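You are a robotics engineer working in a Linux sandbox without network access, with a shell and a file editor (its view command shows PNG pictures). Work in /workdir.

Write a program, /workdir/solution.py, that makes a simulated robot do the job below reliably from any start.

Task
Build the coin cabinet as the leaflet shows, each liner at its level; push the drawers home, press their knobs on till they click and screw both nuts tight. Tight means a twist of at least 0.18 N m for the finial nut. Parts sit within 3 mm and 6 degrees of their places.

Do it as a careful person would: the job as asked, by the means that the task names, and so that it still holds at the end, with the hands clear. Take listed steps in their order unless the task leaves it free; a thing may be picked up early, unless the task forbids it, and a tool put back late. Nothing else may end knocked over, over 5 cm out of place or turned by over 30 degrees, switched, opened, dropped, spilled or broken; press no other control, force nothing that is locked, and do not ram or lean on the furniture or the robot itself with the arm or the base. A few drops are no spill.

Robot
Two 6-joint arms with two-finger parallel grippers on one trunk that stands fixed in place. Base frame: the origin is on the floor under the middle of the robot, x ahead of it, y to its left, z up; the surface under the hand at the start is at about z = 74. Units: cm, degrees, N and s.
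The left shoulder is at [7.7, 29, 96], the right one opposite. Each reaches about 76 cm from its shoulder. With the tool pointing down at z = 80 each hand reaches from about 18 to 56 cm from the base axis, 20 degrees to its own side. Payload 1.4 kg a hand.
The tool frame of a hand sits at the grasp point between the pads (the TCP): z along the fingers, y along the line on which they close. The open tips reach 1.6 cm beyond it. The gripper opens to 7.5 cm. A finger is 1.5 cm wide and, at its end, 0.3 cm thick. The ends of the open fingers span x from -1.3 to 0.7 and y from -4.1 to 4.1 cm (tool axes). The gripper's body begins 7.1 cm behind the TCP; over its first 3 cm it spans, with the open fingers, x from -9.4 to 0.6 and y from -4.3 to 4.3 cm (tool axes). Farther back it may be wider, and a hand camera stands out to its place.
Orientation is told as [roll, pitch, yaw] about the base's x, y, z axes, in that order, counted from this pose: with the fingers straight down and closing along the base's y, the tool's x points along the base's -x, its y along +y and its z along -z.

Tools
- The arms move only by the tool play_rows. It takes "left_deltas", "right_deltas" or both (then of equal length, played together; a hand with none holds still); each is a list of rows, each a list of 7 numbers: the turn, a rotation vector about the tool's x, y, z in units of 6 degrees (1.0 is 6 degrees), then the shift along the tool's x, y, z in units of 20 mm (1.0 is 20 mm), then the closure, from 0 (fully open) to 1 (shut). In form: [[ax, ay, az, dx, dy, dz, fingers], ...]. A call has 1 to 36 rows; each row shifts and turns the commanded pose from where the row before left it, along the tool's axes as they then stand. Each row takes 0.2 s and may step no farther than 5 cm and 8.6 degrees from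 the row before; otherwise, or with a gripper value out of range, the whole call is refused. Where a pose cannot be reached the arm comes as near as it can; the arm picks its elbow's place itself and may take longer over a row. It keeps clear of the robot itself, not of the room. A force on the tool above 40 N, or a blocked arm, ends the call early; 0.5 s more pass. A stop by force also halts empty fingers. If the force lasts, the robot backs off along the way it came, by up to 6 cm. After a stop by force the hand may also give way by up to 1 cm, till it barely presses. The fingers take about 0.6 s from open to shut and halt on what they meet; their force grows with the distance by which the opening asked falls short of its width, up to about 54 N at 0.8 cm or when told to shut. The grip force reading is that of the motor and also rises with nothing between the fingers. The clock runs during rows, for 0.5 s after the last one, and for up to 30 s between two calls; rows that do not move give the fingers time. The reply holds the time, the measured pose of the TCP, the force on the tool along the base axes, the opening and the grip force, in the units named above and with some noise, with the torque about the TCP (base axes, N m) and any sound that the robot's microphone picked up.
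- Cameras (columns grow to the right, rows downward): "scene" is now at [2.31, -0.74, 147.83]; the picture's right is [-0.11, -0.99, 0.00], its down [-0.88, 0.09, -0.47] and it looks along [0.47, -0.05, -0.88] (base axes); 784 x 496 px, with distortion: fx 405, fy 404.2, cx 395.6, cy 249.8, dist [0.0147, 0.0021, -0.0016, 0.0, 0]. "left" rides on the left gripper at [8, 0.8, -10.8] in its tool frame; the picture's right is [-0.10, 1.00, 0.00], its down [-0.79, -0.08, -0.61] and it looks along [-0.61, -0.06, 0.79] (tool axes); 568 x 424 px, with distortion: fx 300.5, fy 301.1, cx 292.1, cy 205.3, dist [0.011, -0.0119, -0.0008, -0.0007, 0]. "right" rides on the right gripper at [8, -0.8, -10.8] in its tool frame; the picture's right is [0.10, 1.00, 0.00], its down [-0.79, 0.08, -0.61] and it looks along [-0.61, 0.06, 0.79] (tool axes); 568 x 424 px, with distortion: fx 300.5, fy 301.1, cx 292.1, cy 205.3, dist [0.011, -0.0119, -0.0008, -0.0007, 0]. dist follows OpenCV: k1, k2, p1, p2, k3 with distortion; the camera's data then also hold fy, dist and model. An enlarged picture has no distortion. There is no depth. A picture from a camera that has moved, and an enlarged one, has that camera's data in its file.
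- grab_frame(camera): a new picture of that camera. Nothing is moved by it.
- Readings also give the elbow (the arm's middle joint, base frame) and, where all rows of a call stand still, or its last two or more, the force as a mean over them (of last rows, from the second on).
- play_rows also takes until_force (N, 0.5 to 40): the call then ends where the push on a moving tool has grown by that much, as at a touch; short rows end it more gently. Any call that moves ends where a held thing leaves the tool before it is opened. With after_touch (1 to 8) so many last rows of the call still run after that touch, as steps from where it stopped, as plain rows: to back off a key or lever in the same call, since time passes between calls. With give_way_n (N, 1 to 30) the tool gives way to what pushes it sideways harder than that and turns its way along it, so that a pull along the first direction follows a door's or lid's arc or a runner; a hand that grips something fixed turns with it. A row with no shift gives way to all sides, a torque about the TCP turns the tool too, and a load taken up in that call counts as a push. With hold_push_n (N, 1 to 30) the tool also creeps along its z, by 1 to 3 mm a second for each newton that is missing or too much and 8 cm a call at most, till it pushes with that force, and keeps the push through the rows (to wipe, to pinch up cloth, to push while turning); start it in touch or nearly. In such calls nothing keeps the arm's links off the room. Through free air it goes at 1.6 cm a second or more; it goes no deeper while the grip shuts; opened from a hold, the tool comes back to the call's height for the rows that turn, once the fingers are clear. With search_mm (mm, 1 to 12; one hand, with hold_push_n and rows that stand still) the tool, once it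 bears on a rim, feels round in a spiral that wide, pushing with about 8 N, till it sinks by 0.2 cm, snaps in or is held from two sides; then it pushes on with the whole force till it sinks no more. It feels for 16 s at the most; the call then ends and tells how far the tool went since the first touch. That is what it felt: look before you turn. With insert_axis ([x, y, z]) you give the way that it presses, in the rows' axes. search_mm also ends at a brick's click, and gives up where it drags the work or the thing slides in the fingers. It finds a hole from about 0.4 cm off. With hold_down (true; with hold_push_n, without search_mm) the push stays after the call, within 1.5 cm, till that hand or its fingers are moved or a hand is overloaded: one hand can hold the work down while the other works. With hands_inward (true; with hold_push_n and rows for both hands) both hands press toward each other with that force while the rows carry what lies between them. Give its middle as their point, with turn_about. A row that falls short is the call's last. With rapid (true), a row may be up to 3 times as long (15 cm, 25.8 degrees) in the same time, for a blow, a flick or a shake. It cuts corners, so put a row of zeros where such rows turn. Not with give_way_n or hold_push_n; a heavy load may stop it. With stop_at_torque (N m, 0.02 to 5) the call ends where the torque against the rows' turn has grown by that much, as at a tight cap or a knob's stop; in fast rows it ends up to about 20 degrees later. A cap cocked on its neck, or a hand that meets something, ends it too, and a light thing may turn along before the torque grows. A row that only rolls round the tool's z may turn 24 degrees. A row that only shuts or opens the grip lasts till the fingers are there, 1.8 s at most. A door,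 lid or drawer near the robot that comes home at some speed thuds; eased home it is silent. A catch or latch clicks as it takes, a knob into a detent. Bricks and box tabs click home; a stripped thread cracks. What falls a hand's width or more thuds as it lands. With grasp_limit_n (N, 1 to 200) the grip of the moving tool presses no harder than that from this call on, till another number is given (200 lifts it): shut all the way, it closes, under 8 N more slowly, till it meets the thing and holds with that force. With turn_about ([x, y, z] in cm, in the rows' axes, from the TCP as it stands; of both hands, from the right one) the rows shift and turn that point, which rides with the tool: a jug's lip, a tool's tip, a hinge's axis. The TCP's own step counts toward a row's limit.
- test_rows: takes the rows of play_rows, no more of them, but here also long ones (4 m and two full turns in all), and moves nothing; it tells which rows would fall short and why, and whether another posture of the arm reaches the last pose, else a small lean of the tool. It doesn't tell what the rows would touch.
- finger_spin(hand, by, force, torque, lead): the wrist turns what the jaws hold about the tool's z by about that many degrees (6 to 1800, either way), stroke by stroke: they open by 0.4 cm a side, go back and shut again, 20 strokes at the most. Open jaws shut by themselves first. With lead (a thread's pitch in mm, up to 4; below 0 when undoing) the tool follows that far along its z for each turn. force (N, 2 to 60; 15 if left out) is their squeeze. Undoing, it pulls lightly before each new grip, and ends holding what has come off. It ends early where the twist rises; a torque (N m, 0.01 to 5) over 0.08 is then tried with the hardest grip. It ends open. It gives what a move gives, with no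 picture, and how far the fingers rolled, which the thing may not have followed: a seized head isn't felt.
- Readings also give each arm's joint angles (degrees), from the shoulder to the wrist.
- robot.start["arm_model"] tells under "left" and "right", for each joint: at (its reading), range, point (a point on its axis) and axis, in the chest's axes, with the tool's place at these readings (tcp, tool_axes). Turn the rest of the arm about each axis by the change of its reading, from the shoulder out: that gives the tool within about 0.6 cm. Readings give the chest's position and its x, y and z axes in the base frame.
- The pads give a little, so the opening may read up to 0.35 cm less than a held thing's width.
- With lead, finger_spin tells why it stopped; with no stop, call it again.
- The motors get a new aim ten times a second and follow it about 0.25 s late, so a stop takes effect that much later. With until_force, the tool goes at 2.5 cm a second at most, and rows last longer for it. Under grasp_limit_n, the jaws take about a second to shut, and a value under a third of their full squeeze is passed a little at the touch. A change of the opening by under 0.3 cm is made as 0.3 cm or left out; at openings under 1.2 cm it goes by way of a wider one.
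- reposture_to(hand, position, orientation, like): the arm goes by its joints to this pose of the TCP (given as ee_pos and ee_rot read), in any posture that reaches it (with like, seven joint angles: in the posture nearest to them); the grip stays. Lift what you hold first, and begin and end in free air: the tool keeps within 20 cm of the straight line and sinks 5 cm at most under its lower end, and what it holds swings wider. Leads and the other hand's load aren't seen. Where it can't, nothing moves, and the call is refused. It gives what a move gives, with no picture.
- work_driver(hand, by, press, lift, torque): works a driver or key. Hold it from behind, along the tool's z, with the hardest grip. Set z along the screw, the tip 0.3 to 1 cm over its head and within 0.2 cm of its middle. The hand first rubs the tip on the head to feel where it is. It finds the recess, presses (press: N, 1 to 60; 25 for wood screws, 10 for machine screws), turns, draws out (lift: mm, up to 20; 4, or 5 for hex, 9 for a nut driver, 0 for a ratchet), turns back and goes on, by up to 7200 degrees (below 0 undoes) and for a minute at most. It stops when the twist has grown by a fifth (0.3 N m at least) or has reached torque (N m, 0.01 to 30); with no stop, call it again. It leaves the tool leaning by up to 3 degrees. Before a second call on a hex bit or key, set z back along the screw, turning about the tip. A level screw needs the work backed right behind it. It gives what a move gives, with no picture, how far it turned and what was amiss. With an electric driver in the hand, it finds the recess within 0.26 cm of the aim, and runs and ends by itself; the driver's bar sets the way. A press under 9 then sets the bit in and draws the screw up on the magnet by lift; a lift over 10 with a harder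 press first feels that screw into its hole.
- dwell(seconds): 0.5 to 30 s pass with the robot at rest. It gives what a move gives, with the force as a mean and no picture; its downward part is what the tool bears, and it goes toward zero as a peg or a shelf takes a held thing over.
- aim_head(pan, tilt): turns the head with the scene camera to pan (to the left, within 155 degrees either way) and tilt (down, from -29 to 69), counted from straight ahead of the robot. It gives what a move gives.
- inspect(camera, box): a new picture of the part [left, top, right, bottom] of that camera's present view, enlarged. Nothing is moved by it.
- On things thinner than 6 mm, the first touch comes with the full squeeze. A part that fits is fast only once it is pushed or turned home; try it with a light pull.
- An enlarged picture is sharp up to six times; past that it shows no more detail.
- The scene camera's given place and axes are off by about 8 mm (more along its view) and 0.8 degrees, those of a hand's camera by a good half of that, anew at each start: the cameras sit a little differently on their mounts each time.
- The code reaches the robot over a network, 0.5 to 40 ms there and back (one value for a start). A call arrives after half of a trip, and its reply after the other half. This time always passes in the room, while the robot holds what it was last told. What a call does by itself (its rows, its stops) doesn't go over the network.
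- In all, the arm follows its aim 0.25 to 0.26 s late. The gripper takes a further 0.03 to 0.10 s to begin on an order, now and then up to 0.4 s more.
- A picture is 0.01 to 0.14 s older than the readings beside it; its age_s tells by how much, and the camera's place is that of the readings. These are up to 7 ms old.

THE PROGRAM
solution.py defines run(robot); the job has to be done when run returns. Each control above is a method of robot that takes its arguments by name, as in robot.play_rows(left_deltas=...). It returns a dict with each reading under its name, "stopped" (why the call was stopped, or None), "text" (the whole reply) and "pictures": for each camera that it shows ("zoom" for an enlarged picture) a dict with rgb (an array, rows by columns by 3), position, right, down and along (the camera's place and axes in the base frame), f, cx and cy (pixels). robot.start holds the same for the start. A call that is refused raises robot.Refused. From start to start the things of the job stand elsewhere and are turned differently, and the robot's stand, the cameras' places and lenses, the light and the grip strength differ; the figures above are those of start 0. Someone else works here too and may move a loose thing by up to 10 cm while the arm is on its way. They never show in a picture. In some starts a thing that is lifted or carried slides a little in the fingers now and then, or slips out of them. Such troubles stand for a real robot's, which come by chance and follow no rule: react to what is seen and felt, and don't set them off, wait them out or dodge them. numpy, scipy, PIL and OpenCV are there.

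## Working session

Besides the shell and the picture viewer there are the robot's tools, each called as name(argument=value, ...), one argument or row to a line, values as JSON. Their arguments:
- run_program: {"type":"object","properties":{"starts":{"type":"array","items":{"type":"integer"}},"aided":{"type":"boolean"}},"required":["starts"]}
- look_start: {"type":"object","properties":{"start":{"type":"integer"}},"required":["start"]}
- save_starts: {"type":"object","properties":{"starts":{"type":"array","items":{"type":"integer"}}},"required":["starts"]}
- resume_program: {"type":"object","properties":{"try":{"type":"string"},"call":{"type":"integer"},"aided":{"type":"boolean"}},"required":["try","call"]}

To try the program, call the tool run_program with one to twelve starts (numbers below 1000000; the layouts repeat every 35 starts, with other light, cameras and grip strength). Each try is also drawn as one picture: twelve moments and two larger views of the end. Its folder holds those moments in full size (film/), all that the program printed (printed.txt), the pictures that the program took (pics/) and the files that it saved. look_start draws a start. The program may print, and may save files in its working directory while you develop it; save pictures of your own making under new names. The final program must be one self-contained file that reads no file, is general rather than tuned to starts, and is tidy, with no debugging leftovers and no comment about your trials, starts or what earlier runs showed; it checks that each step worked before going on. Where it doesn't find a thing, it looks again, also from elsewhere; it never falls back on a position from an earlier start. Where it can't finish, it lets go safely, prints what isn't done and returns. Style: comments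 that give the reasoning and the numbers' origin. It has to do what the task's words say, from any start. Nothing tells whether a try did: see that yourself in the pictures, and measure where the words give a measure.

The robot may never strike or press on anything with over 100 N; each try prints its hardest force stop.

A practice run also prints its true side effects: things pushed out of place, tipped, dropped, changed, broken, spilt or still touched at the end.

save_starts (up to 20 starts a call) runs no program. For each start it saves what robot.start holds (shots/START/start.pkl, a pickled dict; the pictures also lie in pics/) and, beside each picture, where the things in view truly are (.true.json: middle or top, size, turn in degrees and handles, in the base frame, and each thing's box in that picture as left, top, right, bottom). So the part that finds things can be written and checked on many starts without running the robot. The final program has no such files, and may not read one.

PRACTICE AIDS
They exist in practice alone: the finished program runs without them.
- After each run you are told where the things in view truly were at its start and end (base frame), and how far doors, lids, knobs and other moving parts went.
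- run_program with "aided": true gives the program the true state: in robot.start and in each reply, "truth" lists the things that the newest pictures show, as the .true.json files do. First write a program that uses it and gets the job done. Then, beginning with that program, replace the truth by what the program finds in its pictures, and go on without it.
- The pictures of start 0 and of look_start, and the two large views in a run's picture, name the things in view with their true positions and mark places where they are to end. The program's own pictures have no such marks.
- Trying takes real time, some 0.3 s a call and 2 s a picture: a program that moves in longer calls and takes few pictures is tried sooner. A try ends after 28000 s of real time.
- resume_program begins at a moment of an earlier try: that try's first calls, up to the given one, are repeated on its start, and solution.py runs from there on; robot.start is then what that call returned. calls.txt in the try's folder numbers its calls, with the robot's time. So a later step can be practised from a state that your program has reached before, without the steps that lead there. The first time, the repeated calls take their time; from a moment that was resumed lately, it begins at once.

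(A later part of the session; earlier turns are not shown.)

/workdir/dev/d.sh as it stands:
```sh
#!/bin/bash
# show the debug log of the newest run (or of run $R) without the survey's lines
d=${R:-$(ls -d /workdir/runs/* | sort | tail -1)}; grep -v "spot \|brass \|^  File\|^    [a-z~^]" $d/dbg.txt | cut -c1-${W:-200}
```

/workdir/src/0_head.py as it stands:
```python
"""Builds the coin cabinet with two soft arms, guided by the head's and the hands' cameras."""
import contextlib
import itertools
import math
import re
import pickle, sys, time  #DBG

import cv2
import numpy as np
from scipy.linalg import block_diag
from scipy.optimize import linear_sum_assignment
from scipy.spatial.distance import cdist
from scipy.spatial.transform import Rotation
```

resume_program(
  try="runs/029_start0",
  call=1220,
)

```text
start 0: the program ran to its end; ended at 1565 s after 145 calls; force stops 0; side effects: cc nut1 is still touched; picture: runs/030_start0/film.png
truly, at the start (base frame, cm): cabinet plinth middle [51.1, -2.7, 82.0], turned -92.0 degrees; cabinet side middle [52.9, 35.8, 80.8], turned 179.0 degrees; cabinet side middle [52.6, 17.8, 80.8], turned 179.0 degrees; cabinet back middle [58.2, 26.8, 80.5], turned -91.0 degrees; coin drawer middle [31.9, 34.6, 75.9], turned -91.0 degrees; dime liner middle [42.1, -19.7, 75.7], turned -90.0 degrees; coin drawer middle [31.7, 19.6, 75.9], turned -91.0 degrees; cent liner middle [28.6, -13.6, 75.7], turned -116.0 degrees; coin drawer middle [44.3, 34.5, 75.9], turned -91.0 degrees; nickel liner middle [42.1, -32.7, 75.7], turned -90.0 degrees; coin drawer middle [44.1, 19.5, 75.9], turned -91.0 degrees; quarter liner middle [31.3, -32.7, 75.7], turned -90.0 degrees; cabinet top middle [54.3, -22.3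, 76.8], turned -90.0 degrees; name board middle [58.7, -39.0, 76.8], turned -90.0 degrees; drawer knob middle [30.6, -45.1, 75.7], turned -134.0 degrees; drawer knob middle [34.7, -42.7, 76.1], turned -90.0 degrees
truly, at the end (base frame, cm): cabinet plinth middle [40.5, -1.3, 82.0], turned -112.0 degrees; cabinet side middle [42.9, 4.5, 81.4], turned -112.0 degrees; cabinet side middle [38.2, -7.1, 81.4], turned 68.0 degrees; cabinet back middle [45.0, -3.1, 81.5], turned -112.0 degrees; coin drawer middle [40.0, -1.0, 79.9], turned -112.0 degrees; coin drawer middle [39.9, -1.1, 76.9], turned -112.0 degrees; coin drawer middle [39.9, -1.1, 85.5], turned -112.0 degrees; nickel liner middle [40.1, -1.0, 82.9], turned 68.0 degrees; coin drawer middle [39.9, -1.0, 82.7], turned -112.0 degrees; quarter liner middle [40.1, -1.2, 85.7], turned -112.0 degrees; cabinet top middle [40.5, -1.2, 88.6], turned -112.0 degrees; name board middle [51.7, -39.0, 76.8], turned -95.0 degrees; drawer knob middle [35.0, 0.9, 77.0], turned 68.0 degrees; drawer knob middle [35.0, 0.9, 85.6], turned 68.0 degrees; drawer knob middle [35.0, 1.0, 82.8], turned -112.0 degrees; drawer knob middle [35.0, 1.0, 80.0], turned -112.0 degrees
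failed at nut 1 rms, seat, stop)):
                                                            ~~~~~~^^^^^^^^^^^^^^^^^^
  File "solution.py", line 2580, in screw_on
    raise Trouble('stop')
<run_path>.Trouble: stop
```

```bash
cd /workdir; W=175 dev/d.sh | grep -v "^travel\|^      [a-z]"
```

```text
=== CHECKPOINT top call 1220 real 96 t None
TAKE top right score -0.1 tcp [-0.83 -0.07  3.09] z [ 0.    0.26 -0.97] x [ 0.   -0.97 -0.26] to [40.55 -1.44 87.38] -22
 look #1 c1225 True [0.94] right [-0.04 -0.28 -0.02 -0.69  0.14 -0.23] 
 at grip, miss [ 0.01  0.01 -0.06  0.17  0.07 -0.08] opening 5.66
 closed 3.95 [ 0.01  0.03 -0.09  0.19 -0.22 -0.06]
PUT top right [40.44 -1.33 87.38] 0
 watch left from [ 0.62 29.49  3.15] sine 0.99 [np.float64(0.14), np.float64(0.16)]
 look #2 c1237 True [0.93] right [ 0.01  0.07 -0.07  0.22  0.08  0.23] left [0.01 0.1  0.09 0.32 0.   0.19] 
  line up: miss 0.90 [-0.41  0.21  0.34  1.58  0.4   1.29]
 look #3 c1242 True [0.93] right [ 0.02 -0.05  0.07 -0.1  -0.12 -0.13] left [-0.    0.01  0.02  0.06 -0.06 -0.03] 
  line up: miss 0.19 [ 0.08 -0.03  0.06 -0.74  0.06 -0.46]
   step 0.25 -> 3.31 astray 0.04 [-0.01  0.02  0.   -0.04  0.11  0.12] lag [-0.  -1.   1.4 -1.1 -0.3 -0.1] F [ 3.9  3.8 -0.1]
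   step 0.25 -> 3.03 astray 0.06 [-0.04  0.02  0.   -0.04  0.02  0.09] lag [-0.1 -1.   1.3 -1.1 -0.2 -0.1] F [ 3.8  3.  -0.4]
   step 0.23 -> 2.78 astray 0.06 [-0.02 -0.05  0.   -0.04  0.12  0.02] lag [-0.  -1.   1.2 -1.1 -0.3 -0. ] F [ 3.9  4.6 -0.1]
   step 0.17 -> 2.59 astray 0.09 [-0.07  0.03  0.    0.06  0.02  0.09] lag [-0.2 -0.9  1.1 -0.9 -0.3 -0.1] F [5.  2.9 0.4]
   step 0.17 -> 2.47 astray 0.05 [-0.04  0.    0.   -0.04  0.02  0.09] lag [-0.1 -1.   1.3 -1.2 -0.3 -0. ] F [ 0.2 -0.4 -1.3]
   step 0.17 -> 2.44 astray 0.08 [ 0.04  0.06  0.    0.07 -0.17  0.04] lag [-0.2 -1.   1.6 -1.3 -0.2 -0. ] F [ 1.8  0.9 -0.6]
   step 0.17 -> 2.40 astray 0.10 [ 0.06  0.07  0.    0.07 -0.17  0.04] lag [-0.1 -1.   2.  -1.6 -0.1  0. ] F [0.  0.5 1.1]
   wiggle 0.60: 2.32 [-0.24 -0.02  0.   -0.34  0.1   0.22] lag [ 0.  -0.6  1.3 -0.6  0.1  0.3] F [-1.7 -3.3 -2.8]
   wiggle 0.60: 2.17 [-0.26  0.02  0.   -0.34 -0.18  0.64] lag [ 0.  -0.6  0.9 -0.   0.5 -0.4] F [-2.1 -4.2 -2.5]
   step 0.80 -> 1.21 astray 0.20 [-0.04 -0.12  0.   -0.94  0.09  0.11] lag [-0.1 -0.6  1.1 -0.9  0.4  0.1] F [ 2.1  2.1 -0.3]
   step 0.80 -> 0.55 astray 0.22 [-0.12 -0.08  0.   -0.94  0.09  0.21] lag [-0.2 -0.5  1.3 -1.2  0.4  0.1] F [-0.5 -0.4  0.5]
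   step 0.50 -> 0.11 astray 0.17 [-0.06  0.01  0.   -0.94  0.09  0.21] lag [-0.2 -0.8  1.9 -1.5  0.4  0.1] F [-2.7 -1.8  2.7]
   step 0.17 -> 0.02 astray 0.16 [-0.02 -0.07 -0.   -0.94  0.09  0.11] lag [-0.1 -0.7  1.8 -1.6  0.4  0.1] F [0.8 0.7 4.9]
   step 0.17 -> -0.05 astray 0.23 [-0.11 -0.1  -0.   -0.94  0.09  0.21] lag [-0.2 -0.4  1.7 -1.7  0.4  0.1] F [4.1 2.9 9. ]
   step 0.17 -> -0.07 astray 0.22 [-0.1  -0.11  0.   -0.94  0.09  0.21] lag [-0.2 -0.4  2.  -2.   0.4  0.1] F [4.8 2.4 9.7]
 look #4 c1264 True [0.92] right [ 0.05  0.12 -0.    0.26 -0.06  0.  ] left [-0.06 -0.01 -0.06  0.1   0.14 -0.05] 
  fed in: off 0.24
 look #5 c1270 True [0.86, 0.85, 0.84] right [-0.14 -0.04 -0.06 -0.15  0.32  0.05] left [ 0.03 -0.02  0.01 -0.05 -0.09 -0.02] 
 placed top off 0.13 [-0.07  0.03 -0.03  0.44 -0.2   0.16]
=== CHECKPOINT draw right call 1270 real 159 t 1450.2
DRAW 7.834228345558735
GRIP right -0.5556469761379421 [-0.21  0.    3.97] z [ 0.26  0.   -0.97] x [-0.  1. -0.]
 look #6 c1275 True [0.87, 0.87, 0.91] right [-0.06  0.07 -0.08  0.16  0.13  0.08] 
 at grip, miss [ 0.02  0.02 -0.01 -0.    0.08  0.13] opening 2.81
 closed 0.67 [-0.21  0.05 -0.13  0.06  0.68  0.04]
 look #7 c1286 True [0.91] right [ 0.    0.13 -0.09  0.38 -0.07  0.09] 
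DRAW 0.7842431579126199
=== CHECKPOINT nut 1 call 1286 real 175 t 1478.9
TAKE nut 1 right score -6.1 tcp [-0.62  0.    1.99] z [ 0.71  0.   -0.71] x [-0.71  0.   -0.71] to [27.06 -1.41 74.  ] 60
 look #8 c1291 True [0.96] right [-0.08 -0.01 -0.07 -0.01  0.21 -0.04] 
 at grip, miss [ 0.    0.11 -0.03 -0.13  0.19  0.02] opening 4.40
 closed 2.46 [-0.02  0.08 -0.08 -0.13  0.19  0.02]
PUT nut 1 right [27.06 -1.41 74.  ] 0
 look #9 c1306 True [0.9, 0.88, 0.9] right [-0.03 -0.06 -0.1  -0.21  0.28 -0.08] 
  line up: miss 0.48 [ 0.27 -0.23  0.31 -0.45 -0.08 -0.74]
   step 0.27 -> 1.22 astray 0.04 [-0.02  0.02  0.   -0.15  0.25  0.2 ] lag [ 0.2  0.6  0.5 -2.   0.5  0.4] F [0.6 0.5 1.2]
   step 0.27 -> 0.88 astray 0.05 [-0.04  0.02  0.   -0.21 -0.06  0.13] lag [ 0.1  0.4  0.3 -1.4  0.6  0.5] F [0.2 0.  2.6]
   step 0.27 -> 0.52 astray 0.06 [-0.06 -0.02  0.   -0.15  0.03  0.1 ] lag [ 0.1  0.1  0.2 -1.2  0.6  0.6] F [-1.1 -1.7  1. ]
   step 0.24 -> 0.27 astray 0.03 [-0.01 -0.03  0.   -0.15  0.03  0.11] lag [ 0.1  0.1  0.2 -1.2  0.6  0.8] F [-1.2 -1.8  1.7]
   step 0.18 -> 0.16 astray 0.09 [ 0.08  0.01  0.    0.06 -0.07  0.12] lag [ 0.2  0.2  0.4 -1.4  0.4  0.7] F [-1.4 -1.1  1.2]
   step 0.18 -> -0.06 astray 0.03 [0.01 0.02 0.   0.05 0.02 0.12] lag [ 0.2  0.2  0.3 -1.4  0.5  0.7] F [-1.5 -1.6  1.3]
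   step 0.18 -> -0.10 astray 0.31 [ 0.3  -0.    0.    0.08 -0.58  0.13] lag [ 0.2  0.1  0.5 -0.9  0.4  0.6] F [-1.8 -2.7  8.1]
   step 0.18 -> -0.08 astray 0.46 [ 0.46  0.05  0.    0.03 -0.99  0.16] lag [ 0.1  0.4  0.4 -0.7  0.4  0.5] F [ 0.9 -0.1  4.2]
 look #10 c1320 True [0.9, 0.89, 0.9] right [-0.1  -0.05 -0.05 -0.22  0.08  0.26] 
 placed nut 1 off 0.60 [ 0.58 -0.04 -0.14 -0.14 -0.6   0.12]
TAKE nut 1 left score -2.1 tcp [0.   0.   1.95] z [ 0.  0. -1.] x [-1.  0.  0.] to [42.91  4.52 89.55] -142
 look #11 c1326 True [0.97] left [-0.05 -0.04 -0.14 -0.04 -0.01 -0.11] 
 at grip, miss [ 0.06  0.01 -0.03  0.12 -0.07  0.2 ] opening 4.40
 closed 2.49 [ 0.08  0.1  -0.04 -0.1  -0.3   0.3 ]
PUT nut 1 left [43.06  4.6  88.55] 1.0
 watch right from [-19.06 -12.52  -2.53] sine 0.91 [np.float64(1.0), np.float64(0.0)]
 look #12 c1341 True [0.91] left [-0.03  0.04 -0.07  0.33  0.02 -0.12] right [-0.01 -0.03 -0.06  0.05 -0.02 -0.05] 
  line up: miss 0.67 [-0.02 -0.    0.64  1.15 -0.47  0.25]
 look #13 c1349 True [0.9, 0.91, 0.91] left [ 0.02 -0.04 -0.04  0.01 -0.04 -0.06] right [-0.    0.02  0.    0.02 -0.04  0.06] 
  line up: miss 0.08 [ 0.04 -0.07 -0.02 -0.25 -0.24 -0.1 ]
   step 0.25 -> 1.88 astray 0.06 [ 0.05 -0.04  0.   -0.36 -0.09 -0.01] lag [ 0.  -0.1  0.   0.1  0.3  0.1] F [-6.3  3.6 -2.4]
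   step 0.25 -> 1.67 astray 0.05 [ 0.04 -0.03  0.   -0.14  0.13 -0.02] lag [ 0.  -0.4  0.5 -0.4  0.4  0.1] F [ 0.2 -1.8  0.6]
   step 0.17 -> 1.42 astray 0.10 [-0.09 -0.02  0.   -0.09  0.44 -0.02] lag [ 0.  -0.5  0.5 -0.6  0.5  0.1] F [ 1.3 -2.3  1.2]
   step 0.17 -> 1.16 astray 0.04 [-0.03  0.02  0.   -0.14  0.35 -0.02] lag [-0.1 -0.6  0.5 -0.5  0.5 -0. ] F [ 4.  -2.7 -0.4]
   step 0.17 -> 1.01 astray 0.07 [-0.07 -0.01  0.   -0.14  0.35 -0.01] lag [-0.  -0.6  0.6 -0.6  0.6 -0. ] F [ 3.2 -3.3 -0.2]
   step 0.17 -> 0.81 astray 0.02 [-0.01 -0.01  0.   -0.15  0.12 -0.  ] lag [-0.1 -0.5  0.4 -0.4  0.6 -0. ] F [ 4.5 -4.3 -1. ]
   step 0.08 -> 0.76 astray 0.12 [-0.02 -0.11  0.   -0.24  0.17 -0.1 ] lag [ 0.  -0.6  0.6 -0.6  0.8 -0.1] F [ 2.4 -1.9  1.5]
EXPERIMENT depth 0.7646713841026269 [-38.59  40.34  65.58  75.76  -2.2  101.77]
   step 0.10 -> 0.77 astray 0.07 [-0.02 -0.07  0.   -0.2   0.03 -0.1 ] lag [-0.  -0.4  0.5 -0.6  0.7 -0.1] F [ 3.9 -4.1  2. ]
   step 0.10 -> 0.73 astray 0.05 [-0.03 -0.04  0.   -0.3  -0.14 -0.09] lag [-0.1 -0.1  0.2 -0.3  0.7 -0.1] F [ 5.7 -3.5  4.5]
   step 0.10 -> 0.71 astray 0.07 [-0.04 -0.06 -0.   -0.31 -0.37 -0.08] lag [-0.   0.1 -0.1 -0.1  0.7 -0.1] F [ 4.4 -4.   5.8]
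   step 0.10 -> 0.68 astray 0.03 [-0.03 -0.    0.   -0.31 -0.37 -0.08] lag [-0.1  0.2 -0.  -0.2  0.7 -0.1] F [ 1.4 -2.   5.8]
 look #14 c1365 True [0.9, 0.91, 0.9] left [-0.03  0.02  0.07 -0.    0.05  0.05] right [-0.01  0.01 -0.    0.06  0.    0.  ] 
depth 0.6607758392876093 off 0.6726741261460888
=== CHECKPOINT exp call 1365 real 249 t 1565.0
Traceback (most recent call last):
<run_path>.Trouble: stop
```

```bash
cd /workdir; wc -l src/*; cat dev/mk.sh; cat src/k_job.py
```

```text
    13 src/0_head.py
    99 src/a_math.py
   219 src/b_parts.py
   296 src/c_vision.py
    64 src/d_kin.py
   184 src/e_find.py
   183 src/f_plan.py
   196 src/g_arm.py
   318 src/h_bench.py
   206 src/i_grips.py
   456 src/j_hands.py
   221 src/k_job.py
    16 src/y_run.py
  2471 total
#!/bin/bash
# usage: [RESUME=runs/x/ck_y.pkl] [STOP=step] [SNAPS=0] mk.sh : development build
cd /workdir
{ cat src/0_head.py; echo "RESUME='${RESUME:+/workdir/$RESUME}'; STOP='$STOP'; RESTEP='$RESTEP'; SNAPS=${SNAPS:-1}"; cat dev/prelude.py; for f in src/[a-z]*.py; do echo; echo; cat $f; done; [ -n "$EXTRA" ] && cat $EXTRA; } > solution.py
python3 -c "import ast;ast.parse(open('solution.py').read())"
# ---------------------------------------------------------------------------
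# The job, in the leaflet's order
# ---------------------------------------------------------------------------
SITE_X = 40.0       # here both hands reach over the cabinet, and also in front of its lowest drawer
PANEL_X = 51.0      # as far out as this the fingers still close square on a panel that faces the robot
DRAGGED = spread((0.6, 0.6, 0.005), (0.03, 0.03, 2))        # the doubt in a tray that was slid along
LOOSE_FIT = spread((0.08, 0.08, 0.03), (0.4, 0.4, 0.7))     # the play of a part in its seat


class Job(Hands):
    def prepare(self):
        for arm in self.arms:
            self.park(arm)
        self.robot.aim_head(pan=0, tilt=58)
        self.survey(self.overview())
        log('missing', [p.name for p in self.parts if not p.found], self.order)  #DBG
        for arm, tray in zip(self.arms, self.trays.values()):
            self.get_bearings(arm, tray)
            self.park(arm)

    def in_cabinet(self, T):
        return lambda: self.plinth.world @ T

    def site(self):
        """The cabinet's place: midway between the trays, facing the robot and clear of the leaflet."""
        T = self.between
        x = min(SITE_X, self.fixtures['leaflet'].T[0, 3] - 12.5)
        return flat_pose(*at(T, (x - T[0, 3], 0, 0))[:2], TABLE_Z, yaw_of(T))

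    def clear(self, zone, but=()):
        """Set the loose parts aside that lie in the zone."""
        for part in self.parts:
            if part.found and part.parent is None and part is not self.plinth and part not in but:
                balls = skin(part, np.eye(4))
                if clearance(balls[None, :, :3], balls[:, 3], [zone])[0] < 0:
                    log('CLEAR', part.name)  #DBG
                    spots = self.spots(part, [Body('site', slab((-18, 8), both(9.5), (0, 15)), self.site())])
                    self.set_aside(part, spots)

    def set_plinth(self):
        site = self.site()
        self.clear(Body('site', slab(both(7.3), both(9.2), (0, 15)), site))
        for _ in range(5):
            for arm in self.arms:
                self.park(arm)
            seen = self.orient_plinth()
            distance, angle = apart(self.plinth.T, site)[0], wrap(yaw_of(self.plinth.T) - yaw_of(site))
            log('plinth', seen, distance, angle)  #DBG
            if seen and distance < 1.5 and abs(angle) < 5:
                return
            if not seen and abs(angle) > 90:
                self.plinth.T = self.plinth.T @ flat_pose(0, 0, 0, 180)
            # More than a quarter turn would cross the hands, so a larger one is made in two goes.
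            self.carry_plinth(site @ flat_pose(0, 0, 0, angle / 2 if seen and abs(angle) > 105 else 0), 12.5)
        raise Trouble('the plinth does not face the front')

    def turned_site(self):
        """The hand rolls by 118 degrees at most. For its camera to pass over the cabinet when it brings a
        knob, the front has to be turned by some 60 degrees from the line to the right shoulder."""
        T = shifted(self.site(), 1.5 * EX)
        x, y, _ = T[:3, 3] - self.right.base
        return flat_pose(*T[:3, 3], math.degrees(math.atan2(y, x)) - 63)

    def turn_cabinet(self):
        site = self.turned_site()
        self.clear(Body('site', slab(both(7.6), both(9.5), (0, 15)), site))
        for _ in range(2):
            distance, angle = apart(self.plinth.T, site)
            log('cabinet', distance, angle)  #DBG
            if distance < 2.5 and angle < 6:
                return
            for arm in self.arms:
                self.park(arm)
            self.carry_plinth(site, ROD_TIP - 0.6)

    def fit_part(self, part, seat, host, finish=None):
        arm, stop = self.fetch(part, seat)
        self.put(arm, seat, stop, host, finish or self.looks_home)

    def fit_side(self, side, y):
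        seat = Seat(self.in_cabinet(pose((0, y, SIDE_FOOT))), {self.plinth: NUDGED},
                    (ROD_TIP - SIDE_FOOT, PLINTH_HEIGHT - SIDE_FOOT))
        self.fit_part(side, seat, self.plinth)

    def between_sides(self, x, z):
        """The pose at the height z of the cabinet, midway between the sides as they truly stand."""
        def where():
            left, right = (at(side.T, (x, 0, z - SIDE_FOOT)) for side in self.sides)
            return self.plinth.world @ flat_pose(*(left + right)[:2] / 2, z, math.degrees(math.atan2(right[0] - left[0], 2 * ROD_Y)))
        return where

    def carcass(self):
        return {self.plinth: NUDGED, **dict.fromkeys(self.sides, LOOSE_FIT)}

    def fit_back(self):
        mouth = self.between_sides(4.81, TOP_FOOT)
        drop = TOP_FOOT - PLINTH_HEIGHT
        self.fit_part(self.back, Seat(lambda: mouth() @ pose((0, 0, -drop)), self.carcass(), (drop, drop - 0.53)), self.plinth)

    def fit_liner(self, liner, drawer):
        self.fit_part(liner, Seat(lambda: drawer.world @ pose(LINER_SEAT), {drawer: NUDGED}, (DRAWER_WALL - LINER_SEAT[2],)), drawer)

    def fit_drawer(self, drawer, level):
        # It goes in half a centimetre high, to clear the rails' ends, and is let go where the hand has room.
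        shorts = (1.5, 2.5, 3.3) if level > PLINTH_HEIGHT else (1.5, 2.5, 3.5, 4.5)
        self.fit_part(drawer, Seat(self.between_sides(DRAWER_FRONT, level + 0.5), self.carcass(), (DRAWER_LENGTH,),
                                   -EX, shorts, sink=0.5), self.plinth)

    def push_home(self, drawer, level):
        """Push on the drawer's front until it is flush with the sides."""
        seat = Seat(self.between_sides(DRAWER_FRONT, level), self.carcass(), out=-EX)
        for beyond in (0.1, 0.3, 0.6, None):
            log('push home', seat.depth(drawer))  #DBG
            if seat.depth(drawer) < 0.12:
                return
            if beyond is None:
                raise Trouble(f'{drawer.name} does not go home')
            self.push(drawer, (0, 0, 1.3), seat, beyond, spread((0.3, 0.08, 0.04), (0.3, 0.5, 0.7)))

    def fit_knob(self, knob, drawer):
        seat = Seat(lambda: drawer.world @ pose((0, 0, KNOB_HOLE), rot(EY, -90)),
                    {self.plinth: NUDGED, drawer: LOOSE_FIT}, (PIN_LENGTH,), air=0.6)
        self.fit_part(knob, seat, drawer, self.press_on)

    def press(self, arm, seat):
        """Press on the knob harder and harder, until it snaps in or the cabinet gives way."""
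        hole, start = seat.where()[:3, 3], arm.tool.T
        for force in range(4, 19, 2):
            # The cabinet would tip at about 0.6 N m; pressing down as well, 12 cm from its rear edge, keeps it standing.
            down = max(0, force * (hole[2] - TABLE_Z) - 60) / 12
            arm.play(arm.paced([arm.q + arm.lead(-force * seat.outward() - down * EZ, hole)], 3))
            log('  press', force, gap(inv(seat.where()) @ arm.tool.T, inv(seat.where()) @ start) * (1, 1, 1, 57, 57, 57), arm.force, arm.heard)  #DBG
            if 'snap' in arm.heard or apart(arm.tool.T, start)[0] > 1.0:
                break
        return 'snap' in arm.heard

    def press_on(self, arms, seat, stop):
        return 'snap' in arms[0].heard or self.press(arms[0], seat)

    def fit_top(self):
        self.fit_part(self.top, Seat(self.in_cabinet(pose((0, 0, TOP_FOOT))), {self.plinth: NUDGED}, (ROD_TIP - TOP_FOOT,)),
                      self.plinth)

    def fit_nut(self, nut, y):
        home = TOP_FOOT + TOP_THICKNESS
        seat = Seat(self.in_cabinet(pose((0, y, home))), {self.plinth: NUDGED}, (ROD_TIP - home,), shorts=(1.0,), air=0.7)
        self.fit_part(nut, seat, self.plinth, self.screw_on)

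    def screw_on(self, arms, seat, stop):
        pass

    def fit_board(self):
        seat = Seat(lambda: self.top.world @ pose((4.78, 0, 0.3)), {self.plinth: NUDGED, self.top: LOOSE_FIT}, (TOP_THICKNESS - 0.3,))
        self.fit_part(self.board, seat, self.top)

    @contextlib.contextmanager
    def loaded(self, tray):
        """Within this block, what stands on the tray moves with it."""
        riders = [p for p in self.parts if p.found and p.parent is None
                  and np.all(np.abs(at(inv(tray.T), p.middle)[:2]) < tray.shape.hi[0, :2])]
        for part in riders:
            part.attach(tray)
        try:
            yield
        finally:
            for part in riders:
                part.attach(None)

    def draw_near(self, tray, panel):
        """The fingers cannot close square on a panel at the far end of the reach, and askew it would jam
        in its slot. So its tray is first drawn nearer, by the panel."""
        for _ in range(3):
            distance = panel.T[0, 3] - PANEL_X
            log('DRAW', distance)  #DBG
            if distance < 1.5 or abs(at(inv(tray.T), panel.middle)[0] - 15.2) > 1:
                return
            # The soft arm stays about a centimetre behind.
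            pull = -(distance + 1) * tray.T[:3, 0]
            arm, grip = best_grip(self.arms, [Stop(panel.T, pull)], hooks(panel.kind), self.obstacles(panel))
            self.park(arm.other)
            self.close_on(arm, panel, grip, lambda: panel.T @ grip.T, 12)
            before = arm.tool.T[:3, 3]
            arm.slide(shifted(arm.tool.T, pull), 2.5)
            arm.relax()
            with self.loaded(tray):
                tray.T = shifted(tray.T, (arm.tool.T[:3, 3] - before) * (1, 1, 0))
                arm.open_to(grip.width + 2)
                arm.slide(drawn_back(arm.tool.T, 3.5))
                if not self.look([arm], {tray: DRAGGED}, at(tray.T, tray.shape.corners)):
                    raise Trouble(f'the {tray.name} is not seen')

    def put_back(self, tray):
        """Push a tray that was drawn near back to its place, by the holder of the panel."""
        point = (14.38, 0, 2.3) if tray.kind == 'left tray' else (14.3, -5.6, 1.4)
        for _ in range(3):
            distance = (self.homes[tray] - tray.T)[:3, 3] @ tray.T[:3, 0]
            log('tray off', gap(tray.T, self.homes[tray]) * (1, 1, 1, 57, 57, 57))  #DBG
            if distance < 1.5:
                return
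            home = tray.T @ pose((distance, 0, 0))
            with self.loaded(tray):
                self.push(tray, point, Seat(lambda: home, out=-EX), 0, DRAGGED)

    def steps(self):
        steps = [('survey', self.prepare), ('plinth', self.set_plinth),
                 ('draw left', lambda: self.draw_near(self.trays['left tray'], self.back)),
                 ('left side', lambda: self.fit_side(self.sides[0], ROD_Y)),
                 ('right side', lambda: self.fit_side(self.sides[1], -ROD_Y)),
                 ('back', self.fit_back), ('left tray', lambda: self.put_back(self.trays['left tray'])),
                 ('turn', self.turn_cabinet)]
        for i, (drawer, level) in enumerate(zip(self.drawers, DRAWER_LEVELS)):
            steps += [(f'liner {i + 1}', lambda i=i, d=drawer: self.fit_liner(self.liners[self.order[i]], d)),
                      (f'drawer {i + 1}', lambda d=drawer, z=level: self.fit_drawer(d, z)),
                      (f'push {i + 1}', lambda d=drawer, z=level: self.push_home(d, z))]
        steps += [(f'knob {i + 1}', lambda k=knob, d=drawer: self.fit_knob(k, d))
                  for i, (knob, drawer) in enumerate(zip(self.knobs, self.drawers))]
        tray = self.trays['right tray']
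        steps += [('top', self.fit_top), ('draw right', lambda: self.draw_near(tray, self.board)),
                  ('nut 1', lambda: self.fit_nut(self.nuts[0], ROD_Y)), ('nut 2', lambda: self.fit_nut(self.nuts[1], -ROD_Y)),
                  ('board', self.fit_board), ('right tray', lambda: self.put_back(tray))]
        return steps
```

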